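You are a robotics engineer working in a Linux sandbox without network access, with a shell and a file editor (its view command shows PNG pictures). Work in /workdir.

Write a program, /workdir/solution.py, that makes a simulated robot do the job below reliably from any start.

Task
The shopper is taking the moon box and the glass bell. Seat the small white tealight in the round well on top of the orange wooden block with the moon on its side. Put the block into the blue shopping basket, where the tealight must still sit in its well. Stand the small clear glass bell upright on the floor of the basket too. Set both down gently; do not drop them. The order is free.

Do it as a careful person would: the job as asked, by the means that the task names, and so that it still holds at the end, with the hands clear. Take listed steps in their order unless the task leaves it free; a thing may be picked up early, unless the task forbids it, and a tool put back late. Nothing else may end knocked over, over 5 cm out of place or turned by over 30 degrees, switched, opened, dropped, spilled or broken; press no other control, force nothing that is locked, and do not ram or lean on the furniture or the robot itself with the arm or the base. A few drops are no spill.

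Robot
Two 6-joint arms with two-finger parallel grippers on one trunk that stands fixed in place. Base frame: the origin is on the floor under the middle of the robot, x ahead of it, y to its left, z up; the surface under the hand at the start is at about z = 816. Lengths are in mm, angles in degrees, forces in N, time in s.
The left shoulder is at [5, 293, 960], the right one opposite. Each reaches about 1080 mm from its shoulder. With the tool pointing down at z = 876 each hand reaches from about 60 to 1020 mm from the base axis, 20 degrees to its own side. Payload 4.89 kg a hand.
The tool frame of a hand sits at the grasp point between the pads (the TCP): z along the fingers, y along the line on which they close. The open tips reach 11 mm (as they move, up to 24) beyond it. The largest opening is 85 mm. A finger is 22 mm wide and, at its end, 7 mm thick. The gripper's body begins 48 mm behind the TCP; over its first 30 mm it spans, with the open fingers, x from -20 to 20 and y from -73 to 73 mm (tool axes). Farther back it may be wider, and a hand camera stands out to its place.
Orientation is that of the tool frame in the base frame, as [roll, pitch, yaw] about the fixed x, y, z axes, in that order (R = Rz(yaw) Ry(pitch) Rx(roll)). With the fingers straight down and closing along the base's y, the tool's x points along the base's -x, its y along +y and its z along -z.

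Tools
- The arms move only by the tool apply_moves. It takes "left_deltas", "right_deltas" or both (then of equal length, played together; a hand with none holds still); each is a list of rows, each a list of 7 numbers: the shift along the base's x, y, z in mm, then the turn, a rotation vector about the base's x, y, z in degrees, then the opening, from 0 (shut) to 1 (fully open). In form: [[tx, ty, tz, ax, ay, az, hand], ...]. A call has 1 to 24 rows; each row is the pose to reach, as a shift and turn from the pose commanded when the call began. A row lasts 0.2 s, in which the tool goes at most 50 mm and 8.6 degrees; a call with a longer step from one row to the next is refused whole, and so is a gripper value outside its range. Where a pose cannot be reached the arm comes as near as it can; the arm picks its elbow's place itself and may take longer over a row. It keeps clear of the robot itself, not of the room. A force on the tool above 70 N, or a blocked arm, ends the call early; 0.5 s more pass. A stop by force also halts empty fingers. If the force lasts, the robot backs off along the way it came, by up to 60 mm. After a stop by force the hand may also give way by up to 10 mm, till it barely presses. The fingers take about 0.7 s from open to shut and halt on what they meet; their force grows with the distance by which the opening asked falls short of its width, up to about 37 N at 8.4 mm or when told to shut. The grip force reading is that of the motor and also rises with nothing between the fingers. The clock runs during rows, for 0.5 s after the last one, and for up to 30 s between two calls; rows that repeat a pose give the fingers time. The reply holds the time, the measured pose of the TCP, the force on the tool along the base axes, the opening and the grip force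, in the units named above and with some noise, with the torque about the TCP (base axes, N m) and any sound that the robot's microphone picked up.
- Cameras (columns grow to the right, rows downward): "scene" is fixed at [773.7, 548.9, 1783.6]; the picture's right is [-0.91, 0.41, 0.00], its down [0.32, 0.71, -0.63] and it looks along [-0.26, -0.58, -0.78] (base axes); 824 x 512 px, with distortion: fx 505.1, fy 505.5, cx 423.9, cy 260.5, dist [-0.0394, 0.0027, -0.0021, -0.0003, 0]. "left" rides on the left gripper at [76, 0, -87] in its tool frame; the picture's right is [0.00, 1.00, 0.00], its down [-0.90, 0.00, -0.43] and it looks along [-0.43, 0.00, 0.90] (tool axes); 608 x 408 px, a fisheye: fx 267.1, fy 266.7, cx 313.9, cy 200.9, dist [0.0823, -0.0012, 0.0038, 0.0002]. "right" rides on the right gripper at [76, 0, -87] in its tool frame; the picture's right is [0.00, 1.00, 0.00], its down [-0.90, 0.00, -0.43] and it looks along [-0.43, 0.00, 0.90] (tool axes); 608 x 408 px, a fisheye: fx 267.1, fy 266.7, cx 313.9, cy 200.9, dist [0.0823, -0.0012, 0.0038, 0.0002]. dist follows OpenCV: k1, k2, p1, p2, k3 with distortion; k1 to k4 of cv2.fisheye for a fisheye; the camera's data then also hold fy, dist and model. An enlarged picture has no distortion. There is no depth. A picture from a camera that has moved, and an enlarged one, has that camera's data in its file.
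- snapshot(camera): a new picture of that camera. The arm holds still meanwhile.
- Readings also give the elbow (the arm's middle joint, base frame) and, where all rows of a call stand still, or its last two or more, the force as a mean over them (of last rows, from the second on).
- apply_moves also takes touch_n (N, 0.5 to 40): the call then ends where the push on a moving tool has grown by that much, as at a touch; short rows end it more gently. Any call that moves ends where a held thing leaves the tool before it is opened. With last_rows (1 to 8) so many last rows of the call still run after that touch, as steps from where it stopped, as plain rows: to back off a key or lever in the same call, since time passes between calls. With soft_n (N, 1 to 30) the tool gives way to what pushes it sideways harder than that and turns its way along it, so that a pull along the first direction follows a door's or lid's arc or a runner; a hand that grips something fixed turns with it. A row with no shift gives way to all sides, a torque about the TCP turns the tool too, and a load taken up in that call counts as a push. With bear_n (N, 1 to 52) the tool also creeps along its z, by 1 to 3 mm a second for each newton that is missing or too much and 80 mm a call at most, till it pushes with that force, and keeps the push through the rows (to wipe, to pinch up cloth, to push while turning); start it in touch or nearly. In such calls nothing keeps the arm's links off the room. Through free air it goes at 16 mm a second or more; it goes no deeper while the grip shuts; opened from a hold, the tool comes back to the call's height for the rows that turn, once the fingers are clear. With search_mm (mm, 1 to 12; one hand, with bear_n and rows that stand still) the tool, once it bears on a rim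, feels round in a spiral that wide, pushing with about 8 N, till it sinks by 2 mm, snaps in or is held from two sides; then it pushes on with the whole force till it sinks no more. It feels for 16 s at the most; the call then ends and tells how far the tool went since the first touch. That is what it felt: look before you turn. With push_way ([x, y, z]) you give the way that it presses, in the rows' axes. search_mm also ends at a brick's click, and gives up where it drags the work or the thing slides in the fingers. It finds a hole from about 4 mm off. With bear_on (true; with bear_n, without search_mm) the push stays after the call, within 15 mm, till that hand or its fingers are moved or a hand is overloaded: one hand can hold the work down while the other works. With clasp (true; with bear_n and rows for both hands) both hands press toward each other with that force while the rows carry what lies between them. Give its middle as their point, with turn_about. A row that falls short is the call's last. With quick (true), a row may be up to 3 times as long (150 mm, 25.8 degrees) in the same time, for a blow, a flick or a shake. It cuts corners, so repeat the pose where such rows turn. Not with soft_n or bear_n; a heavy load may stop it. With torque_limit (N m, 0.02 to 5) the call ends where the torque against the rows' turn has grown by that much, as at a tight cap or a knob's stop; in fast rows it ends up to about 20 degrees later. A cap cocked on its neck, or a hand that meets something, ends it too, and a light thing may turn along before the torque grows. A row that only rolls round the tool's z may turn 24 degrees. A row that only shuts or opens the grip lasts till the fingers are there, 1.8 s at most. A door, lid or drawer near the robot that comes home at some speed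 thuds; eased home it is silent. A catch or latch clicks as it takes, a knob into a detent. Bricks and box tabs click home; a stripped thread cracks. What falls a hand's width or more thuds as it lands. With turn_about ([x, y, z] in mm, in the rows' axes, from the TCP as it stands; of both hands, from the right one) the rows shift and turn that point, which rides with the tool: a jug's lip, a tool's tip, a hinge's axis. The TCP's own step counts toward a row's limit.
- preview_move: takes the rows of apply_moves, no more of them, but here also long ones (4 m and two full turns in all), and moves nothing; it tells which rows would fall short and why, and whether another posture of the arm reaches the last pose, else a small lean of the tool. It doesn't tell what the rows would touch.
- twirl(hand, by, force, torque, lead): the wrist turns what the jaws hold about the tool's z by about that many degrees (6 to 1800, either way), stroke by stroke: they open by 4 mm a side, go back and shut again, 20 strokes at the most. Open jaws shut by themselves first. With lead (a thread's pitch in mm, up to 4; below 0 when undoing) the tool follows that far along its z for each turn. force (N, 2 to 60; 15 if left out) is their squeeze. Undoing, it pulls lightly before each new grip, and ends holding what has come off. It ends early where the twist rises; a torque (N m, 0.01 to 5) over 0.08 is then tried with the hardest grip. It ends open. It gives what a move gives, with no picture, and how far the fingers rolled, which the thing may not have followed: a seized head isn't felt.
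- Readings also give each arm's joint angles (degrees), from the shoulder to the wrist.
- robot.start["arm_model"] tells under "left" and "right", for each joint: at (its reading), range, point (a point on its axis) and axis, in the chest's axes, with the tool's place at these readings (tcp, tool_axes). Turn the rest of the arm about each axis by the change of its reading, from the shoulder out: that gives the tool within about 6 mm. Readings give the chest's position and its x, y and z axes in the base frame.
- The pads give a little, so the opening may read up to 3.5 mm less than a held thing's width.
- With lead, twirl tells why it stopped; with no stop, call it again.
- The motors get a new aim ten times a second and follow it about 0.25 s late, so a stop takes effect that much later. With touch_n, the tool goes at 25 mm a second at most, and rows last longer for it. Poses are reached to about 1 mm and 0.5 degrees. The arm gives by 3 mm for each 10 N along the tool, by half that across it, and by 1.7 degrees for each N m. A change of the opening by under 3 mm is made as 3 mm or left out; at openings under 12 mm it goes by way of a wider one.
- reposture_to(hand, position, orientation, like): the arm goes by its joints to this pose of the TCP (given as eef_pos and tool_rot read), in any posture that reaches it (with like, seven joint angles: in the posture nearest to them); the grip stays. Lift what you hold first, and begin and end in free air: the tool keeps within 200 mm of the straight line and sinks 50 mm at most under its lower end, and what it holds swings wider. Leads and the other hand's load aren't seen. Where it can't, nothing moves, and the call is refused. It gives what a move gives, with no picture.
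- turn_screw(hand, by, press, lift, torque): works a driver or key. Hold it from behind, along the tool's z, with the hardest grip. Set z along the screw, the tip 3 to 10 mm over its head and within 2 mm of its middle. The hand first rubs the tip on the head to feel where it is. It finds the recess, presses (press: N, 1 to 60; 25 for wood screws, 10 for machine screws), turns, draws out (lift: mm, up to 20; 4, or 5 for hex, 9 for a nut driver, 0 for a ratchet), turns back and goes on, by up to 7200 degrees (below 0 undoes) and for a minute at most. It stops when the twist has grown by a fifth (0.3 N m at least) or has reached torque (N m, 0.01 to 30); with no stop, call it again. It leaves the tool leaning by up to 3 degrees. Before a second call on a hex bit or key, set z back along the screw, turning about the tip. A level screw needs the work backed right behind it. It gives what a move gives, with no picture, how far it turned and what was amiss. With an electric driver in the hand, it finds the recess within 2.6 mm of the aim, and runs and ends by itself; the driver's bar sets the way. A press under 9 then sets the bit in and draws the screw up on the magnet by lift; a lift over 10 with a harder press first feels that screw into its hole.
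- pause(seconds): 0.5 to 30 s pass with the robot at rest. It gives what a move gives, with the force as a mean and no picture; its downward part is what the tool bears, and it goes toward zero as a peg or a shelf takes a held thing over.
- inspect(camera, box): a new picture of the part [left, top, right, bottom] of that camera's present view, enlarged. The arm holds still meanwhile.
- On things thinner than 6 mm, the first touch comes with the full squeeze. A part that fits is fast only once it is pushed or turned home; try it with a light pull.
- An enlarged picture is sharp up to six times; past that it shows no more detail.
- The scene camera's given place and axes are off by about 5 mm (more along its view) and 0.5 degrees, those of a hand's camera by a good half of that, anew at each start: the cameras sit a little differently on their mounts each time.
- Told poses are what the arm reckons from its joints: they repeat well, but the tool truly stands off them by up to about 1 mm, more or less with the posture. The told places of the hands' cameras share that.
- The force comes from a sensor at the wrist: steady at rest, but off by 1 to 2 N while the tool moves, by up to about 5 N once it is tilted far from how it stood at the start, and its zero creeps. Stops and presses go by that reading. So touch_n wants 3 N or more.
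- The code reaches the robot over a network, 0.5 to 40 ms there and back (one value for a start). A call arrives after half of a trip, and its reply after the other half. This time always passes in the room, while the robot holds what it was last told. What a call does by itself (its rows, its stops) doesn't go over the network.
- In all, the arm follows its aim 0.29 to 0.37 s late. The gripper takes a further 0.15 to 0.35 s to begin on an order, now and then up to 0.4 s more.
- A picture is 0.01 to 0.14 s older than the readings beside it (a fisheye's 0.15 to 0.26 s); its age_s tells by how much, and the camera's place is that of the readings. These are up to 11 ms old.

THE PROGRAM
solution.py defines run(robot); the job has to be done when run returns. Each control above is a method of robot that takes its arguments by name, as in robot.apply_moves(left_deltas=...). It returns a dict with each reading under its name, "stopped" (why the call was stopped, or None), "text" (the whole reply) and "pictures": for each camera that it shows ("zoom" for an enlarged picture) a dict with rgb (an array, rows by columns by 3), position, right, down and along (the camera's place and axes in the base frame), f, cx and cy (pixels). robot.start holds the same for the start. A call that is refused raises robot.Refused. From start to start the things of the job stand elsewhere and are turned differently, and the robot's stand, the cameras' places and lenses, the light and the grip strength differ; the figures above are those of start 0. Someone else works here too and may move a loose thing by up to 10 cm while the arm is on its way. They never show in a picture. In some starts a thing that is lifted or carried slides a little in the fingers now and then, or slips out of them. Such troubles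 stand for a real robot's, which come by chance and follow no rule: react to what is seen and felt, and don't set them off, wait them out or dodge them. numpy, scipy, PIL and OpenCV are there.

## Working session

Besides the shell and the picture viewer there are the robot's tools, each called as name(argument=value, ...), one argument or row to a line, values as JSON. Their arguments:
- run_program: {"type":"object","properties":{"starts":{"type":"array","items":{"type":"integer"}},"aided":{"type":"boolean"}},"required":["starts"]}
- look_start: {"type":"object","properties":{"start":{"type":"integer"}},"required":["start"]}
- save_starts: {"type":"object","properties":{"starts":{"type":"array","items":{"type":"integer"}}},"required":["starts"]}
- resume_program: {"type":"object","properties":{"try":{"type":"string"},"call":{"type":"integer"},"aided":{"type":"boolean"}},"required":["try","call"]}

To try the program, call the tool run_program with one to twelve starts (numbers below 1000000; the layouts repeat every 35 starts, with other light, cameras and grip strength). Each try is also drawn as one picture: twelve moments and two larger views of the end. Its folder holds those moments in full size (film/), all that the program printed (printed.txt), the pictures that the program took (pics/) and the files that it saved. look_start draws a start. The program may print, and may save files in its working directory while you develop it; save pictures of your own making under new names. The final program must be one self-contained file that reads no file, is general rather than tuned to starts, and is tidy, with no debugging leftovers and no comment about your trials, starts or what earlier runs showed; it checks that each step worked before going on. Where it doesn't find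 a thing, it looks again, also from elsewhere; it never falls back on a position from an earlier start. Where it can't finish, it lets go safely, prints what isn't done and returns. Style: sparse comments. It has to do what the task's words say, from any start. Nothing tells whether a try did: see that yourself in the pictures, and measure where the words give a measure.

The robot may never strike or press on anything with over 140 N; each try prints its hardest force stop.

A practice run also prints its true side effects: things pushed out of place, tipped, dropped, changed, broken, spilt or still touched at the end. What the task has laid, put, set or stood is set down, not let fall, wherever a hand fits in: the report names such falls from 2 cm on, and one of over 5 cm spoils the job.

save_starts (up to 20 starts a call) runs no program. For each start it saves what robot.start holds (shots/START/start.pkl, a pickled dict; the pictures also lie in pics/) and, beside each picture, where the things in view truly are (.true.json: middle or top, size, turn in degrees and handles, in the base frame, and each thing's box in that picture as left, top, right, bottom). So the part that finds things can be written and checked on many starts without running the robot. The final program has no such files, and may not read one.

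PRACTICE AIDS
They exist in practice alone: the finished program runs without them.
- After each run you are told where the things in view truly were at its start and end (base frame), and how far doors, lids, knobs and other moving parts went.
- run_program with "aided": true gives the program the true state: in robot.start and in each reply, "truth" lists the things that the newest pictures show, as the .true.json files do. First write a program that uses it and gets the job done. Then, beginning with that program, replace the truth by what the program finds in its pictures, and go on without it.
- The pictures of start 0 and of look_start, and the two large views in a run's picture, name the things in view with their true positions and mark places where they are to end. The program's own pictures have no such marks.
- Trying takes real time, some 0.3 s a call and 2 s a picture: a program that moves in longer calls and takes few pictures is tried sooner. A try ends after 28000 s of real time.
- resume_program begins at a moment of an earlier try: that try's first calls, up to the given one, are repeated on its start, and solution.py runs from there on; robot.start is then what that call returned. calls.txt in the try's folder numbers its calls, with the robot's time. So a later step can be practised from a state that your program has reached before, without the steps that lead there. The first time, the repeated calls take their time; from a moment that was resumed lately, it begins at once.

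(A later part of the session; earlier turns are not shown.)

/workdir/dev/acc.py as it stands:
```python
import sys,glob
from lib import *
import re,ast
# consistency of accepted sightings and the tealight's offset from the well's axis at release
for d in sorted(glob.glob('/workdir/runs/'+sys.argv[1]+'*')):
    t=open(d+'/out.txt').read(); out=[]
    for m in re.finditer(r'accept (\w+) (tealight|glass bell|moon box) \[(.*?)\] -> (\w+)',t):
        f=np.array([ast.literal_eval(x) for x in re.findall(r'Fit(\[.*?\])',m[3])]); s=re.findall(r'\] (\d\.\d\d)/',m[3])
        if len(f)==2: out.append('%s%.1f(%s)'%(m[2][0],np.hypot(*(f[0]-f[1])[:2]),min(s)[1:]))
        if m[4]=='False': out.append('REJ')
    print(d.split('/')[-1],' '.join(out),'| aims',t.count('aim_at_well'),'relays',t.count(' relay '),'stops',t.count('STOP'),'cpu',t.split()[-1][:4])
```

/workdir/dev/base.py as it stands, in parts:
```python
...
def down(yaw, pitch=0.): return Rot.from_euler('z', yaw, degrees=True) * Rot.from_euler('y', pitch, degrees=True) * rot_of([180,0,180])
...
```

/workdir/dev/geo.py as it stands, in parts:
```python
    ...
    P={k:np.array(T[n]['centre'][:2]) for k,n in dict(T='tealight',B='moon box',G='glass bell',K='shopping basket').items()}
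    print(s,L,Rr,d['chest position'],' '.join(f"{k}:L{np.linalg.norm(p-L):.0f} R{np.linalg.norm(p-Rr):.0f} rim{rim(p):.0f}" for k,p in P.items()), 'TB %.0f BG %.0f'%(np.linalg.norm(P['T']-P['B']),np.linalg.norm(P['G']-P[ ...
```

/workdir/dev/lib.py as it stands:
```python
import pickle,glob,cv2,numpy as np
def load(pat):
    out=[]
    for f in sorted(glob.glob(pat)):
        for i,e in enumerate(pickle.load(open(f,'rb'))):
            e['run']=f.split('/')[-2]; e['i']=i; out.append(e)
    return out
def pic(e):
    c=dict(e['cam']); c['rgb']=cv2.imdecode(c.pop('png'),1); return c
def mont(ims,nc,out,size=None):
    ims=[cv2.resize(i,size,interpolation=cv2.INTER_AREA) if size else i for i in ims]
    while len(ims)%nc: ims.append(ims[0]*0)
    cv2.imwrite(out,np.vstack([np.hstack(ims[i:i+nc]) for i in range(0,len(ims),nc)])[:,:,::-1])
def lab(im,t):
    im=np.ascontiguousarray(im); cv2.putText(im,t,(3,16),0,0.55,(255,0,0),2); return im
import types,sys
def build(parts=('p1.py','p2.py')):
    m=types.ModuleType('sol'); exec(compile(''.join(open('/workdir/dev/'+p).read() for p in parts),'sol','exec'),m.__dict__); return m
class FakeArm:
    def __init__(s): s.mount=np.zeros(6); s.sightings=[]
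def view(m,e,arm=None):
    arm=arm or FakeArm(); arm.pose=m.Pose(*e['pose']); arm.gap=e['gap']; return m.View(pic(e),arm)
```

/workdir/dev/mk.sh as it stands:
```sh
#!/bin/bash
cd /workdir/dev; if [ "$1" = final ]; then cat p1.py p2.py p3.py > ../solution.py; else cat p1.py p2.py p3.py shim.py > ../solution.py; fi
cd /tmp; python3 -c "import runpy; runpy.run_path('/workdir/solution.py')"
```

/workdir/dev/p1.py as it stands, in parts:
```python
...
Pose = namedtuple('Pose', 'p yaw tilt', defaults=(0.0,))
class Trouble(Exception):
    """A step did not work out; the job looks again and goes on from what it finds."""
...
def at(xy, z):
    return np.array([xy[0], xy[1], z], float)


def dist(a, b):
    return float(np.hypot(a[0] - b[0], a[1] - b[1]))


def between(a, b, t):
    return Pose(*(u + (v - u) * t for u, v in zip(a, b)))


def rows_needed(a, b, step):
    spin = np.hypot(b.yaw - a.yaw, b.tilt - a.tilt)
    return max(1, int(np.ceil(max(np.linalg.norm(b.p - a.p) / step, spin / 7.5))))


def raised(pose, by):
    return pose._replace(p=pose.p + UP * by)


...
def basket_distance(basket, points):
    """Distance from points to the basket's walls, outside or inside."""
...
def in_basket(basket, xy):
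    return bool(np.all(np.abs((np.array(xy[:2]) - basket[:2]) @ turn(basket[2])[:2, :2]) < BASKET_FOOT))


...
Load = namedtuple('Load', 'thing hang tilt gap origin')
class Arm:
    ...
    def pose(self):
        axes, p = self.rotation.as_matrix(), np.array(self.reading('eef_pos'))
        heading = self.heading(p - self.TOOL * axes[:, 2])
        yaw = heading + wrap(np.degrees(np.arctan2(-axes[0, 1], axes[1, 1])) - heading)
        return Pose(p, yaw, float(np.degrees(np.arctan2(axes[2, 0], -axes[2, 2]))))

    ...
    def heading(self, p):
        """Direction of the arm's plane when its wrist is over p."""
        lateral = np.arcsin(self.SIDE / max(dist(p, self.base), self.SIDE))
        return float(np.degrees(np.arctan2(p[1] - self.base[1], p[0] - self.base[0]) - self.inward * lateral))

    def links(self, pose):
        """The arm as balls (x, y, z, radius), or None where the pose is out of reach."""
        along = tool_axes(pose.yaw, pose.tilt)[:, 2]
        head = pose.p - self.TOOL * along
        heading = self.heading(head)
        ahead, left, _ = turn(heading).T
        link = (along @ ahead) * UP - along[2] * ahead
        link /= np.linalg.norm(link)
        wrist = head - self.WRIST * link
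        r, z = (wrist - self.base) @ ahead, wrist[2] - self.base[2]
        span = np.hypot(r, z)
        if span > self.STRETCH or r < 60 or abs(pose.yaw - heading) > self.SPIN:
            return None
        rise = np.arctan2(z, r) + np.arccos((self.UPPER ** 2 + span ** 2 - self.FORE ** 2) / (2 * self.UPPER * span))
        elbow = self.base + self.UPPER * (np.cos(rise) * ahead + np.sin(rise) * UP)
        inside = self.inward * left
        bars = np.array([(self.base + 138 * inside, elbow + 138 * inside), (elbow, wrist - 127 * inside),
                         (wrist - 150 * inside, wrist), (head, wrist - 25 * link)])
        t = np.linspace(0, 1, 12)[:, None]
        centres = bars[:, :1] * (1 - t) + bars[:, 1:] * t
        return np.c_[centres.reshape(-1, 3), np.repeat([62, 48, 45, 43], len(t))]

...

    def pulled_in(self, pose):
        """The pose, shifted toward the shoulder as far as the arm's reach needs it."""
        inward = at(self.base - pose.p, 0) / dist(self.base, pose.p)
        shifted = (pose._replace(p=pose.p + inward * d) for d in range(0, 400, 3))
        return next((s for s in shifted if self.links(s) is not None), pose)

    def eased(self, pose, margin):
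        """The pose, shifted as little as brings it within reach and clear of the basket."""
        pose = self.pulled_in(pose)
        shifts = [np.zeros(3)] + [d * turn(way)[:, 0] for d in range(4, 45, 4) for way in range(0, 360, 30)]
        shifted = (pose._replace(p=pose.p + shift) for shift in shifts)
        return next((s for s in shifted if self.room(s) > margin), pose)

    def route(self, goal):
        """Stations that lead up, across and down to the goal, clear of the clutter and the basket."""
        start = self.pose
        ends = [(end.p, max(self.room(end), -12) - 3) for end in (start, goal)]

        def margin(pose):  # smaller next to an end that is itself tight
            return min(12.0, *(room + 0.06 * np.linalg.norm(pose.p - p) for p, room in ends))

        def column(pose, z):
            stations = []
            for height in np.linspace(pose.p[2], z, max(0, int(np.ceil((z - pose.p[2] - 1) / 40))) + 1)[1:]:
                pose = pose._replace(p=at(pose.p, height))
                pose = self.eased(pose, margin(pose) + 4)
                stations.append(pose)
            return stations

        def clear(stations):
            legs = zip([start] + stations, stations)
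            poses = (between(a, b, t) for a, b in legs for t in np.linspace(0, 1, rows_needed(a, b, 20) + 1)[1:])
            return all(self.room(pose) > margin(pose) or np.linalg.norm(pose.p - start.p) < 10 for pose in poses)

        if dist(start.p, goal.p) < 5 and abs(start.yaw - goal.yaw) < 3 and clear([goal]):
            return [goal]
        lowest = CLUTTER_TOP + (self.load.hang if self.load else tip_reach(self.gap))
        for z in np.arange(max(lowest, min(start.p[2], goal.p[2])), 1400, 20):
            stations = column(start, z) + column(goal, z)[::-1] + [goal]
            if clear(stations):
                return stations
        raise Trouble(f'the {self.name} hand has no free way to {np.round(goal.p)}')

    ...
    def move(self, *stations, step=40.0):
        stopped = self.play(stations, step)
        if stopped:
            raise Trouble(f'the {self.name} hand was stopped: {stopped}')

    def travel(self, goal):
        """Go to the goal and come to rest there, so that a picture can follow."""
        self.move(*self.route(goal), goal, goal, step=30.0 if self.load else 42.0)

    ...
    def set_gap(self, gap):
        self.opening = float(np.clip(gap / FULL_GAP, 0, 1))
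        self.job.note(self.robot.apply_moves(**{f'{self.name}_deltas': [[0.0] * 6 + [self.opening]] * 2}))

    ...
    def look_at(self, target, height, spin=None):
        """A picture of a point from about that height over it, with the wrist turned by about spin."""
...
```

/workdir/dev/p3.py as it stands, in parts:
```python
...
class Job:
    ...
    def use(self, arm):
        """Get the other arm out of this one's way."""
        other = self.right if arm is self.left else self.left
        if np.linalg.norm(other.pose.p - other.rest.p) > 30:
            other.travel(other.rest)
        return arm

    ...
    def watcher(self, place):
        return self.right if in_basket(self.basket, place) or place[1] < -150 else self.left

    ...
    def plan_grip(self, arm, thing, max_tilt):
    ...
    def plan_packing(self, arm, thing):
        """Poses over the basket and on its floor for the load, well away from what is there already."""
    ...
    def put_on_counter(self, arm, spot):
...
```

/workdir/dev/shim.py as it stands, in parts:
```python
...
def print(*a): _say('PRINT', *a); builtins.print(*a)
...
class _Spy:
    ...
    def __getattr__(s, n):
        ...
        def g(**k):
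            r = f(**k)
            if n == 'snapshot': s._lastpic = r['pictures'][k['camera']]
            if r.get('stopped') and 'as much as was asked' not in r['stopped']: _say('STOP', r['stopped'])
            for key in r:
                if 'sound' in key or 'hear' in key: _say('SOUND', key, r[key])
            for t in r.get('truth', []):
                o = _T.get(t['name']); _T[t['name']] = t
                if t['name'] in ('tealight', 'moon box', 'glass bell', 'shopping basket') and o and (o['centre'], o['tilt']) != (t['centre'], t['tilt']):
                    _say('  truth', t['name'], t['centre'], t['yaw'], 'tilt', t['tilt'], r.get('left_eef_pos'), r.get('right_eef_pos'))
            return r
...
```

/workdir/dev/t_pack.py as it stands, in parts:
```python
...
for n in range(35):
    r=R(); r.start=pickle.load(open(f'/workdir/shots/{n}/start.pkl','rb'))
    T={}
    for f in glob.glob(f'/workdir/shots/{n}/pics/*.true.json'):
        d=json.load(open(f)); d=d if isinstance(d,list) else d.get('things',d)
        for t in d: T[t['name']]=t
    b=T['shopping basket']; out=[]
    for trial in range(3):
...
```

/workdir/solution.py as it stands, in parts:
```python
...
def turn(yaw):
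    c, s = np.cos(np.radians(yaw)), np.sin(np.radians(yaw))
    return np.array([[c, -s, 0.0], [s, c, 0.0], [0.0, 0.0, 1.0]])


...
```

```bash
cd /workdir/dev; nproc; cat > t_stress.py <<'EOF'
from lib import *
import json,time,sys,multiprocessing as mp
from scipy.spatial.transform import Rotation as Ro
m=build(('p1.py','p2.py','p3.py'))
m.Arm.look=lambda s:None
class R:
    class Refused(Exception): pass
    def __init__(s,n): s.start=pickle.load(open(f'/workdir/shots/{n}/start.pkl','rb')); s.st={k:v for k,v in s.start.items() if k.startswith(('left','right'))}
    def apply_moves(s,**k):
        for a in ('left','right'):
            if a+'_deltas' in k:
                rows=np.array(k[a+'_deltas']); d=np.diff(np.vstack([np.zeros(7),rows]),axis=0); assert len(rows)<=24 and np.linalg.norm(d[:,:3],axis=1).max()<=50
                r=rows[-1]; s.st[a+'_eef_pos']=np.array(s.st[a+'_eef_pos'])+r[:3]
                s.st[a+'_tool_rot']=(Ro.from_rotvec(r[3:6],degrees=True)*Ro.from_euler('xyz',s.st[a+'_tool_rot'],degrees=True)).as_euler('xyz',degrees=True)
                s.st[a+'_finger_gap']=max(r[6]*85,s.held)
        return dict(s.st)
    held=0
def truth(n):
    T={}
    for f in glob.glob(f'/workdir/shots/{n}/pics/*.true.json'):
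        d=json.load(open(f)); d=d if isinstance(d,list) else d.get('things',d)
        for t in d: T[t['name']]=t
    return T
def case(seed):
    rng=np.random.default_rng(seed); n=seed%35; T=truth(n); r=R(n); j=m.Job(r); b=T['shopping basket']; j.basket=np.array([*b['centre'][:2],b['yaw']],float)
    for t in j.things: t.place=np.array([*T[t.name]['centre'][:2],T[t.name]['yaw'],816.])
    th=j.things[(seed//35)%3]
    for _ in range(100):
        a=rng.uniform(0,6.28); xy=th.place[:2]+rng.uniform(60,100)*np.array([np.cos(a),np.sin(a)])
        rim=m.basket_distance(j.basket,np.array([[*xy,816+225.]]))[0]
        if rim>th.radius+3 and not m.in_basket(j.basket,xy) and all(m.dist(xy,o.place)>o.radius+th.radius+10 for o in j.things if o is not th) and xy[0]<1040: break
    th.place[:2]=xy
    def look(arm):
        spin=np.clip(arm.pose.yaw-arm.heading(arm.pose.p),-110,110); out=[]
        for s in ((110,0,-110) if th is j.block else (spin,spin-100*np.sign(spin or 1))):
            j.use(arm).look_at(th.top,m.CLUTTER_TOP+35-816-th.height,s); out.append(arm.pose)
        return out
    def take(arm,mt):
        g=j.plan_grip(arm,th,mt); arm.set_gap(th.wide); arm.travel(m.raised(g,55)); arm.move(g); r.held=th.grip_width; arm.set_gap(0)
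        arm.load=m.Load(th,g.p[2]-816,g.tilt,arm.gap,g); arm.move(m.raised(g,20)); return g
    stage='look'
    try:
        arm=j.left if th is j.light else j.right
        w=arm if m.dist(th.place,arm.base)<960 else j.watcher(th.place)
        try: look(w)
        except m.OutOfReach: 
            stage='look2'; look(j.left if w is j.right else j.right); return 'otherlook',n,th.name,np.round(xy),round(rim)
        if j.plan_grip(arm,th,4 if th is j.light else 8):
            stage='take'; j.use(arm); take(arm,4 if th is j.light else 8); stage='carry'
            if th is j.light: arm.look_at(j.block.top,120,None)
            else: arm.travel(j.plan_packing(arm,th)[0])
            return 'direct',
        stage='relay'
        arms=sorted((j.left,j.right),key=lambda a:m.dist(th.place,a.base)); arm=next((a for a in arms if j.plan_grip(a,th,36)),None)
        if arm is None: raise m.Trouble('no grip')
        stage='relaylook'; look(arm); stage='relaytake'; g=take(arm,36); stage='relaycarry'
        j.set_down=lambda *a:None; j.put_on_counter(arm,np.array([520,100,816.]))
        return 'relay%d'%abs(g.tilt),
    except m.Trouble as e: return 'FAIL',n,th.name,np.round(xy),round(rim),stage,str(e)[:50]
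if __name__=='__main__':
    import collections
    with mp.Pool() as p: res=p.map(case,range(int(sys.argv[1])),4)
    print(collections.Counter(x[0] for x in res))
    for x in [x for x in res if len(x)>1][:40]: print(*x)
EOF
time OMP_NUM_THREADS=1 python3 t_stress.py 840
```

```text
2
Still running in the background as job /tmp/bash_jobs.1000/3088591b35e8 (pid 3335).
```

```bash
cat /tmp/bash_jobs.1000/3088591b35e8/stdout /tmp/bash_jobs.1000/3088591b35e8/stderr | cut -c1-170
```

```text
2
Counter({'direct': 717, 'relay0': 61, 'FAIL': 30, 'relay14': 11, 'relay28': 9, 'relay20': 8, 'relay8': 3, 'relay4': 1})
FAIL 12 moon box [696. 221.] 239 take the right hand has no free way to [696. 221. 931.]
FAIL 3 tealight [999. 239.] 482 relaytake the left hand has no free way to [993. 239. 895.]
FAIL 34 moon box [767.  28.] 63 carry the right hand has no free way to [ 694. -221. 114
FAIL 7 glass bell [800.  98.] 220 take the right hand has no free way to [800.  98. 936.]
FAIL 13 glass bell [796.  96.] 212 take the right hand has no free way to [796.  96. 936.]
FAIL 0 moon box [717. 222.] 298 take the right hand has no free way to [717. 222. 931.]
FAIL 3 moon box [790. 107.] 244 take the right hand has no free way to [790. 107. 931.]
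FAIL 12 moon box [699. 217.] 235 take the right hand has no free way to [699. 217. 931.]
FAIL 18 moon box [706. 219.] 291 take the right hand has no free way to [706. 219. 931.]
FAIL 19 moon box [694. 210.] 263 take the right hand has no free way to [694. 210. 931.]
FAIL 22 moon box [724. 208.] 228 take the right hand has no free way to [724. 208. 931.]
FAIL 29 moon box [709. 198.] 180 take the right hand has no free way to [709. 198. 931.]
FAIL 3 tealight [1033.  283.] 538 relaytake the left hand has no free way to [1026.  283.  894
FAIL 18 tealight [1033.  383.] 576 relaytake the left hand has no free way to [1026.  384.  894
FAIL 11 moon box [692. 237.] 335 take the right hand has no free way to [692. 237. 931.]
FAIL 0 moon box [699. 233.] 306 take the right hand has no free way to [699. 233. 931.]
FAIL 3 moon box [787. 132.] 260 take the right hand has no free way to [787. 132. 931.]
FAIL 12 moon box [618. 296.] 326 take the right hand has no free way to [618. 296. 931.]
FAIL 14 moon box [740. 193.] 349 take the right hand has no free way to [740. 193. 931.]
FAIL 3 tealight [998. 258.] 496 relaytake the left hand has no free way to [993. 258. 895.]
FAIL 14 tealight [1029.  308.] 509 relaytake the left hand has no free way to [1022.  308.  894
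FAIL 0 moon box [723. 188.] 265 take the right hand has no free way to [723. 188. 931.]
FAIL 12 moon box [646. 268.] 293 take the right hand has no free way to [646. 268. 931.]
FAIL 14 moon box [746. 190.] 344 take the right hand has no free way to [746. 190. 931.]
FAIL 18 moon box [695. 216.] 286 take the right hand has no free way to [695. 216. 931.]
FAIL 9 glass bell [585. 335.] 329 take the right hand has no free way to [585. 335. 936.]
FAIL 4 moon box [697. 202.] 273 take the right hand has no free way to [697. 202. 931.]
FAIL 18 moon box [801.  87.] 201 take the right hand has no free way to [801.  87. 931.]
FAIL 3 tealight [990. 218.] 461 relaytake the left hand has no free way to [985. 220. 895.]
FAIL 3 moon box [929. 215.] 418 relaytake the left hand has no free way to [929. 215. 931.]

real	14m35.796s
user	28m23.917s
sys	0m4.897s
```

```bash
cd /workdir/dev; python3 - <<'EOF'
s=open('p1.py').read()
s=s.replace('''    def links(self, pose):''','''    def links(self, pose, reserve=0.0):''')
s=s.replace("if span > self.STRETCH or r < 60","if span > self.STRETCH - reserve or r < 60")
s=s.replace('''    def pulled_in(self, pose):''','''    def pulled_in(self, pose, reserve=0.0):''')
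s=s.replace("if self.links(s) is not None), pose)","if self.links(s, reserve) is not None), pose)")
s=s.replace('''        pose = self.pulled_in(pose)
        shifts''','''        pose = self.pulled_in(pose, 4.0)
        shifts''')
s=s.replace('''            stations = column(start, z) + column(goal, z)[::-1] + [goal]
            if clear(stations):
''','''            up, down = [start] + column(start, z), column(goal, z)[::-1] + [goal]
            count = rows_needed(up[-1], down[0], 30)
            across = [self.pulled_in(between(up[-1], down[0], i / count), 4.0) for i in range(1, count)]
            stations = up[1:] + across + down
            if clear(stations):
''')
open('p1.py','w').write(s)
s=open('t_stress.py').read()
s=s.replace("return 'FAIL',n,","return 'FAIL',seed,n,")
s=s.replace("with mp.Pool() as p: res=p.map(case,range(int(sys.argv[1])),4)","with mp.Pool() as p: res=p.map(case,eval(sys.argv[1]),4)")
s=s.replace("    stage='look'\n","    if len(sys.argv)>2 and not (m.dist(xy,(j.left if th is j.light else j.right).base)>870 or rim<90): return 'skip',\n    j.plan_packing=lambda a,t:(m.Pose(m.at(j.basket,1145)-(20,10,0),j.basket[2]%90-45,a.load.tilt),)\n    stage='look'\n")
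open('t_stress.py','w').write(s)
EOF
time OMP_NUM_THREADS=1 timeout 570 python3 t_stress.py "range(840)" edge | cut -c1-170
```

```text
Counter({'skip': 607, 'direct': 133, 'relay0': 61, 'relay14': 14, 'relay20': 11, 'relay28': 9, 'relay8': 3, 'relay4': 2})
real	1m26.676s
user	2m47.722s
sys	0m1.615s
```

```bash
cd /workdir/dev; python3 - <<'EOF'
import pickle
keys={n:round(pickle.load(open(f'/workdir/shots/{n}/start.pkl','rb'))['left_eef_pos'][0]) for n in (1,2,4,6,8,10,14)}
print(keys)
sc={1:('tealight',0),2:('tealight',5),4:('moon box',0),6:('moon box',4),8:('glass bell',0),10:('glass bell',4),14:('tilt',0)}
open('inject.py','w').write('''
_SC = %r
_run0 = run
_take0, _grip0 = Job.take, Job.plan_grip
_st = dict(armed=None, used=False, sc=None, slid=set())
def _take(j, arm, thing, *a, **k):
    _take0(j, arm, thing, *a, **k)
    if _st['sc'][0] == thing.name and not _st['used']: _st['armed'] = arm
    elif thing.name not in _st['slid'] and _st['sc'][0] != 'tilt':
        _st['slid'].add(thing.name)
        if thing is j.light: thing.place[:2] += 5.0 * turn(arm.pose.yaw)[:2, 0]
        else: arm.load = arm.load._replace(hang=arm.load.hang - 12)
Job.take = _take
def _grip(j, arm, thing, max_tilt):
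    if _st['sc'][0] == 'tilt' and thing.name not in _st['slid'] and arm is (j.left if thing is j.light else j.right if thing is j.bell else arm):
        if max_tilt < 30: return None
        bp = j.best_pose
        j.best_pose = lambda a, p, ah, y, t, g, o: bp(a, p, ah, y, [28, -28], g, o)
        g = _grip0(j, arm, thing, max_tilt); del j.best_pose
        return g
    return _grip0(j, arm, thing, max_tilt)
Job.plan_grip = _grip
_put0 = Job.put_on_counter
def _put(j, arm, spot): _st['slid'].add(arm.load.thing.name); _put0(j, arm, spot)
Job.put_on_counter = _put
class _Inj:
    def __init__(s, r): s._r = r
    def __getattr__(s, n): return getattr(s._r, n)
    def apply_moves(s, **k):
        arm = _st['armed']
        if arm is None: return s._r.apply_moves(**k)
        _st.update(armed=None, used=True); key = arm.name + '_deltas'
        if _st['sc'][1]: s._r.apply_moves(**{key: k[key][:_st['sc'][1]]})
        s._r.apply_moves(**{key: [[0] * 6 + [min(1, (arm.gap + 22) / 85)]] * 2})
        r = s._r.apply_moves(**{key: [[0] * 6 + [0]] * 2}); r['stopped'] = 'INJECTED'
        return r
def run(robot):
    _st['sc'] = _SC[round(robot.start['left_eef_pos'][0])]; builtins.print('scenario', _st['sc'])
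    _run0(_Inj(robot))
''' % {keys[n]:sc[n] for n in sc})
EOF
./mk.sh; cat inject.py >> ../solution.py
```

```text
{1: 384, 2: 378, 4: 438, 6: 380, 8: 378, 10: 373, 14: 432}
```

run_program(
  starts=[1,2,4,6,8,10,14],
  aided=true,
)

```text
start 1: the program ran to its end; ended at 279 s after 150 calls; force stops 0; side effects: none; picture: runs/012_start1/film.png
truly, at the start (base frame, mm): tealight middle [718.0, 50.0, 824.0], turned 143.0 degrees; moon box candle well top [570.0, 89.0, 864.0], turned -38.0 degrees; moon box middle [570.0, 89.0, 855.0], turned -33.0 degrees; shopping basket middle [643.0, -282.0, 931.0], turned -55.0 degrees; glass bell middle [410.0, -69.0, 852.0], turned 118.0 degrees; basket top [643.0, -282.0, 820.0], turned -55.0 degrees; shopping basket left handle middle [551.0, -149.0, 1050.0], turned to 90.0 degrees (shut 90.0, open -12.0)
truly, at the end (base frame, mm): tealight middle [608.0, -211.0, 876.0], turned 132.0 degrees; moon box candle well top [611.0, -215.0, 868.0], turned -60.0 degrees; moon box middle [611.0, -215.0, 859.0], turned -55.0 degrees; shopping basket middle [643.0, -282.0, 931.0], turned -55.0 degrees; glass bell middle [675.0, -355.0, 856.0], turned 126.0 degrees; basket top [643.0, -282.0, 820.0], turned -55.0 degrees; shopping basket left handle middle [551.0, -149.0, 1050.0], turned to 90.0 degrees (shut 90.0, open -12.0)
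truly, parts that move: shopping basket left handle turns from 90 (shut) to -12 (open) degrees: 90 at the start, 90 to 90 on the way, 90 at the end; shopping basket right handle turns from 90 (shut) to -12 (open) degrees: 90 at the start, 90 to 90 on the way, 90 at the end; cash box catch turns from 0 (shut) to 90 (open) degrees: 0 at the start, 0 to 0 on the way, 0 at the end; cash box lid turns from 0 (shut) to 100 (open) degrees: -0 at the start, -0 to -0 on the way, -0 at the end; cloth drawer slides from 0 (shut) to 340 (open) mm: 0 at the start, 0 to 0 on the way, 0 at the end; spray bottle trigger turns from 0 (shut) to 20 (open) degrees: -0 at the start, -0 to -0 on the way, -0 at the end
scenario ('tealight', 0)
Trouble: the tealight slipped out of the left hand.
Trouble: there is no room in the basket for the moon box.
Done.

start 2: the program ran to its end; ended at 291 s after 156 calls; force stops 0; side effects: none; picture: runs/012_start2/film.png
truly, at the start (base frame, mm): tealight middle [723.0, 170.0, 824.0], turned -90.0 degrees; moon box candle well top [665.0, 55.0, 864.0], turned -175.0 degrees; moon box middle [665.0, 55.0, 855.0], turned -170.0 degrees; shopping basket middle [643.0, -316.0, 931.0], turned -46.0 degrees; glass bell middle [440.0, -37.0, 852.0], turned -22.0 degrees; basket top [643.0, -316.0, 820.0], turned -46.0 degrees; shopping basket left handle middle [532.0, -198.0, 1050.0], turned to 90.0 degrees (shut 90.0, open -12.0); shopping basket right handle middle [755.0, -432.0, 1050.0], turned to 90.0 degrees (shut 90.0, open -12.0)
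truly, at the end (base frame, mm): tealight middle [603.0, -251.0, 876.0], turned -129.0 degrees; moon box candle well top [602.0, -255.0, 868.0], turned 129.0 degrees; moon box middle [602.0, -255.0, 859.0], turned 134.0 degrees; shopping basket middle [643.0, -316.0, 931.0], turned -46.0 degrees; glass bell middle [686.0, -383.0, 856.0], turned -44.0 degrees; shopping basket left handle middle [532.0, -198.0, 1050.0], turned to 90.0 degrees (shut 90.0, open -12.0)
truly, parts that move: shopping basket left handle turns from 90 (shut) to -12 (open) degrees: 90 at the start, 90 to 90 on the way, 90 at the end; shopping basket right handle turns from 90 (shut) to -12 (open) degrees: 90 at the start, 90 to 90 on the way, 90 at the end; cash box catch turns from 0 (shut) to 90 (open) degrees: 0 at the start, 0 to 0 on the way, 0 at the end; cash box lid turns from 0 (shut) to 100 (open) degrees: -0 at the start, -0 to -0 on the way, -0 at the end; cloth drawer slides from 0 (shut) to 340 (open) mm: 0 at the start, 0 to 0 on the way, 0 at the end; ink pad lid turns from 0 (shut) to 180 (open) degrees: 180 at the start, 180 to 180 on the way, 180 at the end; spray bottle trigger turns from 0 (shut) to 20 (open) degrees: -0 at the start, -0 to -0 on the way, -0 at the end
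scenario ('glass bell', 0)
Trouble: there is no room in the basket for the moon box.
Trouble: the right hand was stopped: INJECTED.
Done.

start 4: the program ran to its end; ended at 285 s after 153 calls; force stops 0; side effects: none; picture: runs/012_start4/film.png
truly, at the start (base frame, mm): tealight middle [771.0, 105.0, 824.0], turned -56.0 degrees; moon box candle well top [639.0, 175.0, 864.0], turned -86.0 degrees; moon box middle [639.0, 175.0, 855.0], turned -81.0 degrees; shopping basket middle [663.0, -320.0, 931.0], turned -57.0 degrees; glass bell middle [463.0, 87.0, 852.0], turned -145.0 degrees; basket top [663.0, -320.0, 820.0], turned -57.0 degrees; shopping basket left handle middle [576.0, -184.0, 1050.0], turned to 90.0 degrees (shut 90.0, open -12.0); shopping basket right handle middle [753.0, -454.0, 1050.0], turned to 90.0 degrees (shut 90.0, open -12.0)
truly, at the end (base frame, mm): tealight middle [611.0, -269.0, 876.0], turned -24.0 degrees; moon box candle well top [612.0, -270.0, 868.0], turned -62.0 degrees; moon box middle [612.0, -270.0, 859.0], turned -57.0 degrees; shopping basket middle [663.0, -320.0, 931.0], turned -57.0 degrees; glass bell middle [693.0, -395.0, 856.0], turned -122.0 degrees; basket top [663.0, -320.0, 820.0], turned -57.0 degrees; shopping basket left handle middle [576.0, -184.0, 1050.0], turned to 90.0 degrees (shut 90.0, open -12.0)
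truly, parts that move: shopping basket left handle turns from 90 (shut) to -12 (open) degrees: 90 at the start, 90 to 90 on the way, 90 at the end; shopping basket right handle turns from 90 (shut) to -12 (open) degrees: 90 at the start, 90 to 90 on the way, 90 at the end; cash box catch turns from 0 (shut) to 90 (open) degrees: 0 at the start, 0 to 0 on the way, 0 at the end; cash box lid turns from 0 (shut) to 100 (open) degrees: -0 at the start, -0 to -0 on the way, -0 at the end; cloth drawer slides from 0 (shut) to 340 (open) mm: 0 at the start, 0 to 0 on the way, 0 at the end; ink pad lid turns from 0 (shut) to 180 (open) degrees: 180 at the start, 180 to 180 on the way, 180 at the end; spray bottle trigger turns from 0 (shut) to 20 (open) degrees: -0 at the start, -0 to -0 on the way, -0 at the end
scenario ('moon box', 0)
Trouble: the right hand was stopped: INJECTED.
Trouble: there is no room in the basket for the moon box.
Done.

start 6: the program ran to its end; ended at 251 s after 129 calls; force stops 0; side effects: none; picture: runs/012_start6/film.png
truly, at the start (base frame, mm): tealight middle [734.0, 164.0, 824.0], turned -107.0 degrees; moon box candle well top [640.0, 88.0, 864.0], turned 138.0 degrees; moon box middle [640.0, 88.0, 855.0], turned 144.0 degrees; shopping basket middle [687.0, -334.0, 931.0], turned -45.0 degrees; glass bell middle [518.0, 42.0, 852.0], turned 31.0 degrees; basket top [687.0, -334.0, 820.0], turned -45.0 degrees; shopping basket left handle middle [574.0, -219.0, 1050.0], turned to 90.0 degrees (shut 90.0, open -12.0)
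truly, at the end (base frame, mm): tealight middle [729.0, -404.0, 876.0], turned -174.0 degrees; moon box candle well top [730.0, -403.0, 868.0], turned 40.0 degrees; moon box middle [730.0, -403.0, 859.0], turned 45.0 degrees; shopping basket middle [687.0, -334.0, 931.0], turned -45.0 degrees; glass bell middle [626.0, -296.0, 856.0], turned 12.0 degrees; basket top [687.0, -334.0, 820.0], turned -45.0 degrees; shopping basket left handle middle [574.0, -219.0, 1050.0], turned to 90.0 degrees (shut 90.0, open -12.0)
truly, parts that move: shopping basket left handle turns from 90 (shut) to -12 (open) degrees: 90 at the start, 90 to 90 on the way, 90 at the end; shopping basket right handle turns from 90 (shut) to -12 (open) degrees: 90 at the start, 90 to 90 on the way, 90 at the end; cash box catch turns from 0 (shut) to 90 (open) degrees: 0 at the start, 0 to 0 on the way, 0 at the end; cash box lid turns from 0 (shut) to 100 (open) degrees: -0 at the start, -0 to -0 on the way, -0 at the end; cloth drawer slides from 0 (shut) to 340 (open) mm: 0 at the start, 0 to 0 on the way, 0 at the end; ink pad lid turns from 0 (shut) to 180 (open) degrees: 180 at the start, 180 to 180 on the way, 180 at the end; spray bottle trigger turns from 0 (shut) to 20 (open) degrees: -0 at the start, -0 to -0 on the way, -0 at the end
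scenario ('moon box', 4)
Trouble: the moon box slipped out of the right hand.
Done.

start 8: the program ran to its end; ended at 294 s after 155 calls; force stops 0; side effects: none; picture: runs/012_start8/film.png
truly, at the start (base frame, mm): tealight middle [718.0, 200.0, 824.0], turned 121.0 degrees; moon box candle well top [646.0, 9.0, 864.0], turned -140.0 degrees; moon box middle [646.0, 9.0, 855.0], turned -135.0 degrees; shopping basket middle [741.0, -362.0, 931.0], turned 140.0 degrees; glass bell middle [492.0, -194.0, 852.0], turned -23.0 degrees; basket top [741.0, -362.0, 820.0], turned 140.0 degrees; shopping basket right handle middle [617.0, -258.0, 1050.0], turned to 90.0 degrees (shut 90.0, open -12.0)
truly, at the end (base frame, mm): tealight middle [786.0, -415.0, 876.0], turned 111.0 degrees; moon box candle well top [788.0, -417.0, 868.0], turned -135.0 degrees; moon box middle [788.0, -417.0, 859.0], turned -130.0 degrees; shopping basket middle [741.0, -362.0, 931.0], turned 140.0 degrees; glass bell middle [673.0, -318.0, 856.0], turned -6.0 degrees; basket top [741.0, -362.0, 820.0], turned 140.0 degrees; shopping basket right handle middle [617.0, -258.0, 1050.0], turned to 90.0 degrees (shut 90.0, open -12.0)
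truly, parts that move: shopping basket right handle turns from 90 (shut) to -12 (open) degrees: 90 at the start, 90 to 90 on the way, 90 at the end; shopping basket left handle turns from 90 (shut) to -12 (open) degrees: 90 at the start, 90 to 90 on the way, 90 at the end; cash box catch turns from 0 (shut) to 90 (open) degrees: 0 at the start, 0 to 0 on the way, 0 at the end; cash box lid turns from 0 (shut) to 100 (open) degrees: -0 at the start, -0 to -0 on the way, -0 at the end; cloth drawer slides from 0 (shut) to 340 (open) mm: 0 at the start, 0 to 0 on the way, 0 at the end; ink pad lid turns from 0 (shut) to 180 (open) degrees: 180 at the start, 180 to 180 on the way, 180 at the end; spray bottle trigger turns from 0 (shut) to 20 (open) degrees: -0 at the start, -0 to -0 on the way, -0 at the end
scenario ('glass bell', 0)
Trouble: there is no room in the basket for the moon box.
Trouble: the right hand was stopped: INJECTED.
Done.

start 10: the program ran to its end; ended at 312 s after 163 calls; force stops 0; side effects: none; picture: runs/012_start10/film.png
truly, at the start (base frame, mm): tealight middle [737.0, 252.0, 824.0], turned -165.0 degrees; moon box candle well top [629.0, 178.0, 864.0], turned -43.0 degrees; moon box middle [629.0, 178.0, 855.0], turned -38.0 degrees; shopping basket middle [706.0, -344.0, 931.0], turned 118.0 degrees; glass bell middle [592.0, 9.0, 852.0], turned -180.0 degrees; basket top [706.0, -344.0, 820.0], turned 118.0 degrees; shopping basket right handle middle [630.0, -201.0, 1050.0], turned to 90.0 degrees (shut 90.0, open -12.0)
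truly, at the end (base frame, mm): tealight middle [726.0, -416.0, 876.0], turned 155.0 degrees; moon box candle well top [728.0, -419.0, 868.0], turned -68.0 degrees; moon box middle [728.0, -419.0, 859.0], turned -63.0 degrees; shopping basket middle [706.0, -344.0, 931.0], turned 118.0 degrees; glass bell middle [713.0, -259.0, 856.0], turned -143.0 degrees
truly, parts that move: shopping basket right handle turns from 90 (shut) to -12 (open) degrees: 90 at the start, 90 to 90 on the way, 90 at the end; shopping basket left handle turns from 90 (shut) to -12 (open) degrees: 90 at the start, 90 to 90 on the way, 90 at the end; cash box catch turns from 0 (shut) to 90 (open) degrees: 0 at the start, 0 to 0 on the way, 0 at the end; cash box lid turns from 0 (shut) to 100 (open) degrees: -0 at the start, -0 to -0 on the way, -0 at the end; cloth drawer slides from 0 (shut) to 340 (open) mm: 0 at the start, 0 to 0 on the way, 0 at the end; ink pad lid turns from 0 (shut) to 180 (open) degrees: 180 at the start, 180 to 180 on the way, 180 at the end; spray bottle trigger turns from 0 (shut) to 20 (open) degrees: -0 at the start, -0 to -0 on the way, -0 at the end
scenario ('glass bell', 4)
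Trouble: there is no room in the basket for the moon box.
Trouble: the glass bell slipped out of the right hand.
Done.

start 14: the program ran to its end; ended at 361 s after 177 calls; force stops 0; side effects: none; picture: runs/012_start14/film.png
truly, at the start (base frame, mm): tealight middle [952.0, 299.0, 824.0], turned -167.0 degrees; moon box candle well top [839.0, 196.0, 864.0], turned 144.0 degrees; moon box middle [839.0, 196.0, 855.0], turned 149.0 degrees; shopping basket middle [760.0, -397.0, 931.0], turned 46.0 degrees; glass bell middle [666.0, 99.0, 852.0], turned 58.0 degrees; basket top [760.0, -397.0, 820.0], turned 46.0 degrees
truly, at the end (base frame, mm): tealight middle [815.0, -343.0, 876.0], turned -108.0 degrees; moon box candle well top [814.0, -344.0, 868.0], turned -139.0 degrees; moon box middle [814.0, -344.0, 859.0], turned -134.0 degrees; shopping basket middle [760.0, -397.0, 931.0], turned 46.0 degrees; glass bell middle [709.0, -451.0, 856.0], turned 63.0 degrees; basket top [760.0, -397.0, 820.0], turned 46.0 degrees; shopping basket left handle middle [646.0, -512.0, 1050.0], turned to 90.0 degrees (shut 90.0, open -12.0)
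truly, parts that move: shopping basket left handle turns from 90 (shut) to -12 (open) degrees: 90 at the start, 90 to 90 on the way, 90 at the end; shopping basket right handle turns from 90 (shut) to -12 (open) degrees: 90 at the start, 90 to 90 on the way, 90 at the end; cash box catch turns from 0 (shut) to 90 (open) degrees: 0 at the start, 0 to 0 on the way, 0 at the end; cash box lid turns from 0 (shut) to 100 (open) degrees: -0 at the start, -0 to -0 on the way, -0 at the end; cloth drawer slides from 0 (shut) to 340 (open) mm: 0 at the start, 0 to 0 on the way, 0 at the end; ink pad lid turns from 0 (shut) to 180 (open) degrees: 180 at the start, 180 to 180 on the way, 180 at the end; kitchen scale tare button slides from 0 (shut) to 2 (open) mm: -0 at the start, -0 to -0 on the way, -0 at the end; spray bottle trigger turns from 0 (shut) to 20 (open) degrees: -0 at the start, -0 to -0 on the way, -0 at the end
scenario ('tilt', 0)
Done.
```

```bash
cd /workdir/dev; python3 acc.py 012 | sed 's/.*_start\([0-9]*\).*|/\1/'; python3 - <<'EOF'
import pickle,re
keys={n:round(pickle.load(open(f'/workdir/shots/{n}/start.pkl','rb'))['left_eef_pos'][0]) for n in (2,11,17,32,34)}
print(keys)
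sc={2:('tealight',5),11:('tealight',8),17:('tealight',3),32:('none',0),34:('none',0)}
s=open('inject.py').read()
s=re.sub(r"_SC = .*","_SC = %r"%{keys[n]:sc[n] for n in sc},s,1)
s=s.replace("elif thing.name not in _st['slid'] and _st['sc'][0] != 'tilt':","elif False:")
open('inject.py','w').write(s)
EOF
./mk.sh; cat inject.py >> ../solution.py
```

```text
1 aims 1 relays 0 stops 1 cpu 36.2
10 aims 2 relays 0 stops 1 cpu 36.9
14 aims 1 relays 3 stops 0 cpu 27.9
2 aims 2 relays 0 stops 1 cpu 35.7
4 aims 1 relays 0 stops 1 cpu 37.9
6 aims 1 relays 0 stops 1 cpu 34.0
8 aims 2 relays 0 stops 1 cpu 37.1
{2: 378, 11: 362, 17: 361, 32: 450, 34: 429}<stdin>:6: DeprecationWarning: 'count' is passed as positional argument
```

run_program(
  starts=[2,11,17,32,34],
  aided=true,
)

```text
start 2: the program ran to its end; ended at 251 s after 133 calls; force stops 0; side effects: none; picture: runs/013_start2/film.png
truly, at the start (base frame, mm): tealight middle [723.0, 170.0, 824.0], turned -90.0 degrees; moon box candle well top [665.0, 55.0, 864.0], turned -175.0 degrees; moon box middle [665.0, 55.0, 855.0], turned -170.0 degrees; shopping basket middle [643.0, -316.0, 931.0], turned -46.0 degrees; glass bell middle [440.0, -37.0, 852.0], turned -22.0 degrees; basket top [643.0, -316.0, 820.0], turned -46.0 degrees; shopping basket left handle middle [532.0, -198.0, 1050.0], turned to 90.0 degrees (shut 90.0, open -12.0); shopping basket right handle middle [755.0, -432.0, 1050.0], turned to 90.0 degrees (shut 90.0, open -12.0)
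truly, at the end (base frame, mm): tealight middle [685.0, -384.0, 876.0], turned -90.0 degrees; moon box candle well top [685.0, -384.0, 868.0], turned -141.0 degrees; moon box middle [685.0, -384.0, 859.0], turned -136.0 degrees; shopping basket middle [643.0, -316.0, 931.0], turned -46.0 degrees; glass bell middle [582.0, -275.0, 856.0], turned -70.0 degrees; basket top [643.0, -316.0, 820.0], turned -46.0 degrees; shopping basket left handle middle [532.0, -198.0, 1050.0], turned to 90.0 degrees (shut 90.0, open -12.0)
truly, parts that move: shopping basket left handle turns from 90 (shut) to -12 (open) degrees: 90 at the start, 90 to 90 on the way, 90 at the end; shopping basket right handle turns from 90 (shut) to -12 (open) degrees: 90 at the start, 90 to 90 on the way, 90 at the end; cash box catch turns from 0 (shut) to 90 (open) degrees: 0 at the start, 0 to 0 on the way, 0 at the end; cash box lid turns from 0 (shut) to 100 (open) degrees: -0 at the start, -0 to -0 on the way, -0 at the end; cloth drawer slides from 0 (shut) to 340 (open) mm: 0 at the start, 0 to 0 on the way, 0 at the end; ink pad lid turns from 0 (shut) to 180 (open) degrees: 180 at the start, 180 to 180 on the way, 180 at the end; spray bottle trigger turns from 0 (shut) to 20 (open) degrees: -0 at the start, -0 to -0 on the way, -0 at the end
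scenario ('tealight', 5)
Trouble: the tealight slipped out of the left hand.
Done.

start 11: the program ran to its end; ended at 419 s after 221 calls; force stops 0; side effects: none; picture: runs/013_start11/film.png
truly, at the start (base frame, mm): tealight middle [913.0, 427.0, 824.0], turned -128.0 degrees; moon box candle well top [750.0, 183.0, 864.0], turned 96.0 degrees; moon box middle [750.0, 183.0, 855.0], turned 101.0 degrees; shopping basket middle [737.0, -305.0, 931.0], turned 156.0 degrees; glass bell middle [551.0, 77.0, 852.0], turned -161.0 degrees; basket top [737.0, -305.0, 820.0], turned 156.0 degrees; shopping basket right handle middle [588.0, -242.0, 1050.0], turned to 90.0 degrees (shut 90.0, open -12.0)
truly, at the end (base frame, mm): tealight middle [660.0, -289.0, 876.0], turned -163.0 degrees; moon box candle well top [661.0, -290.0, 868.0], turned 61.0 degrees; moon box middle [661.0, -290.0, 859.0], turned 66.0 degrees; shopping basket middle [737.0, -305.0, 931.0], turned 156.0 degrees; glass bell middle [800.0, -349.0, 856.0], turned 169.0 degrees; basket top [737.0, -305.0, 820.0], turned 156.0 degrees; shopping basket right handle middle [588.0, -242.0, 1050.0], turned to 90.0 degrees (shut 90.0, open -12.0)
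truly, parts that move: shopping basket right handle turns from 90 (shut) to -12 (open) degrees: 90 at the start, 90 to 90 on the way, 90 at the end; shopping basket left handle turns from 90 (shut) to -12 (open) degrees: 90 at the start, 90 to 90 on the way, 90 at the end; cash box catch turns from 0 (shut) to 90 (open) degrees: 0 at the start, 0 to 0 on the way, 0 at the end; cash box lid turns from 0 (shut) to 100 (open) degrees: -0 at the start, -0 to -0 on the way, -0 at the end; cloth drawer slides from 0 (shut) to 340 (open) mm: 0 at the start, 0 to 0 on the way, 0 at the end; ink pad lid turns from 0 (shut) to 180 (open) degrees: 180 at the start, 180 to 180 on the way, 180 at the end; kitchen scale tare button slides from 0 (shut) to 2 (open) mm: -0 at the start, -0 to -0 on the way, -0 at the end; spray bottle trigger turns from 0 (shut) to 20 (open) degrees: -0 at the start, -0 to -0 on the way, -0 at the end
scenario ('tealight', 8)
Trouble: the tealight is no longer where it was.
Trouble: the tealight slipped out of the left hand.
Trouble: the tealight is no longer where it was.
Trouble: the tealight is no longer where it was.
Done.

start 17: the program ran to its end; ended at 248 s after 132 calls; force stops 0; side effects: none; picture: runs/013_start17/film.png
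truly, at the start (base frame, mm): tealight middle [673.0, 283.0, 824.0], turned 45.0 degrees; moon box candle well top [625.0, 84.0, 864.0], turned 156.0 degrees; moon box middle [625.0, 84.0, 855.0], turned 161.0 degrees; shopping basket middle [613.0, -300.0, 931.0], turned -48.0 degrees; glass bell middle [491.0, -13.0, 852.0], turned -144.0 degrees; basket top [613.0, -300.0, 820.0], turned -48.0 degrees; shopping basket left handle middle [505.0, -180.0, 1050.0], turned to 90.0 degrees (shut 90.0, open -12.0); shopping basket right handle middle [723.0, -420.0, 1050.0], turned to 90.0 degrees (shut 90.0, open -12.0)
truly, at the end (base frame, mm): tealight middle [654.0, -369.0, 876.0], turned -4.0 degrees; moon box middle [654.0, -370.0, 859.0], turned 132.0 degrees; shopping basket middle [613.0, -300.0, 931.0], turned -48.0 degrees; glass bell middle [564.0, -248.0, 856.0], turned -133.0 degrees; basket top [613.0, -300.0, 820.0], turned -48.0 degrees; shopping basket left handle middle [505.0, -180.0, 1050.0], turned to 90.0 degrees (shut 90.0, open -12.0)
truly, parts that move: shopping basket left handle turns from 90 (shut) to -12 (open) degrees: 90 at the start, 90 to 90 on the way, 90 at the end; shopping basket right handle turns from 90 (shut) to -12 (open) degrees: 90 at the start, 90 to 90 on the way, 90 at the end; cash box catch turns from 0 (shut) to 90 (open) degrees: 0 at the start, 0 to 0 on the way, 0 at the end; cash box lid turns from 0 (shut) to 100 (open) degrees: -0 at the start, -0 to -0 on the way, -0 at the end; cloth drawer slides from 0 (shut) to 340 (open) mm: 0 at the start, 0 to 0 on the way, 0 at the end; ink pad lid turns from 0 (shut) to 180 (open) degrees: 180 at the start, 180 to 180 on the way, 180 at the end; spray bottle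 trigger turns from 0 (shut) to 20 (open) degrees: -0 at the start, -0 to -0 on the way, -0 at the end
scenario ('tealight', 3)
Trouble: the tealight slipped out of the left hand.
Done.

start 32: the program ran to its end; ended at 219 s after 105 calls; force stops 0; side effects: none; picture: runs/013_start32/film.png
truly, at the start (base frame, mm): tealight middle [509.0, 183.0, 824.0], turned -40.0 degrees; moon box candle well top [559.0, -52.0, 864.0], turned 142.0 degrees; moon box middle [559.0, -52.0, 855.0], turned 147.0 degrees; shopping basket middle [837.0, -184.0, 931.0], turned 90.0 degrees; glass bell middle [431.0, -131.0, 852.0], turned -146.0 degrees; basket top [837.0, -184.0, 820.0], turned 90.0 degrees; cash box catch middle [569.0, 108.0, 854.0], turned to 0.0 degrees (shut 0.0, open 90.0); cash box lid middle [658.0, 180.0, 888.0], turned to -0.0 degrees (shut 0.0, open 100.0); crow figurine middle [420.0, 371.0, 861.0], turned -90.0 degrees
truly, at the end (base frame, mm): tealight middle [831.0, -258.0, 876.0], turned -22.0 degrees; moon box candle well top [833.0, -259.0, 868.0], turned 175.0 degrees; moon box middle [833.0, -259.0, 859.0], turned -180.0 degrees; shopping basket middle [837.0, -184.0, 931.0], turned 90.0 degrees; glass bell middle [831.0, -109.0, 856.0], turned -135.0 degrees; crow figurine middle [420.0, 371.0, 861.0], turned -90.0 degrees
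truly, parts that move: cash box catch turns from 0 (shut) to 90 (open) degrees: 0 at the start, 0 to 0 on the way, 0 at the end; cash box lid turns from 0 (shut) to 100 (open) degrees: -0 at the start, -0 to -0 on the way, -0 at the end; shopping basket left handle turns from 90 (shut) to -12 (open) degrees: 90 at the start, 90 to 90 on the way, 90 at the end; shopping basket right handle turns from 90 (shut) to -12 (open) degrees: 90 at the start, 90 to 90 on the way, 90 at the end; spray bottle trigger turns from 0 (shut) to 20 (open) degrees: -0 at the start, -0 to -0 on the way, -0 at the end; ink pad lid turns from 0 (shut) to 180 (open) degrees: 180 at the start, 180 to 180 on the way, 180 at the end
scenario ('none', 0)
Done.

start 34: the program ran to its end; ended at 225 s after 115 calls; force stops 0; side effects: none; picture: runs/013_start34/film.png
truly, at the start (base frame, mm): tealight middle [813.0, 242.0, 824.0], turned 88.0 degrees; moon box candle well top [685.0, 73.0, 864.0], turned -88.0 degrees; moon box middle [685.0, 73.0, 855.0], turned -83.0 degrees; shopping basket middle [758.0, -263.0, 931.0], turned -45.0 degrees; glass bell middle [552.0, 136.0, 852.0], turned -19.0 degrees; basket top [758.0, -263.0, 820.0], turned -45.0 degrees; shopping basket left handle middle [644.0, -148.0, 1050.0], turned to 90.0 degrees (shut 90.0, open -12.0)
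truly, at the end (base frame, mm): tealight middle [806.0, -327.0, 876.0], turned 117.0 degrees; moon box candle well top [805.0, -328.0, 868.0], turned -49.0 degrees; moon box middle [805.0, -328.0, 859.0], turned -44.0 degrees; shopping basket middle [758.0, -263.0, 931.0], turned -45.0 degrees; glass bell middle [699.0, -222.0, 856.0], turned -59.0 degrees; basket top [758.0, -263.0, 820.0], turned -45.0 degrees
truly, parts that move: shopping basket left handle turns from 90 (shut) to -12 (open) degrees: 90 at the start, 90 to 90 on the way, 90 at the end; shopping basket right handle turns from 90 (shut) to -12 (open) degrees: 90 at the start, 90 to 90 on the way, 90 at the end; cash box catch turns from 0 (shut) to 90 (open) degrees: 0 at the start, 0 to 0 on the way, 0 at the end; cash box lid turns from 0 (shut) to 100 (open) degrees: -0 at the start, -0 to -0 on the way, -0 at the end; cloth drawer slides from 0 (shut) to 340 (open) mm: 0 at the start, 0 to 0 on the way, 0 at the end; spray bottle trigger turns from 0 (shut) to 20 (open) degrees: -0 at the start, -0 to -0 on the way, -0 at the end; ink pad lid turns from 0 (shut) to 180 (open) degrees: 180 at the start, 180 to 180 on the way, 180 at the end; kitchen scale tare button slides from 0 (shut) to 2 (open) mm: -0 at the start, -0 to -0 on the way, -0 at the end
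scenario ('none', 0)
Trouble: the glass bell is no longer where it was.
Done.
```

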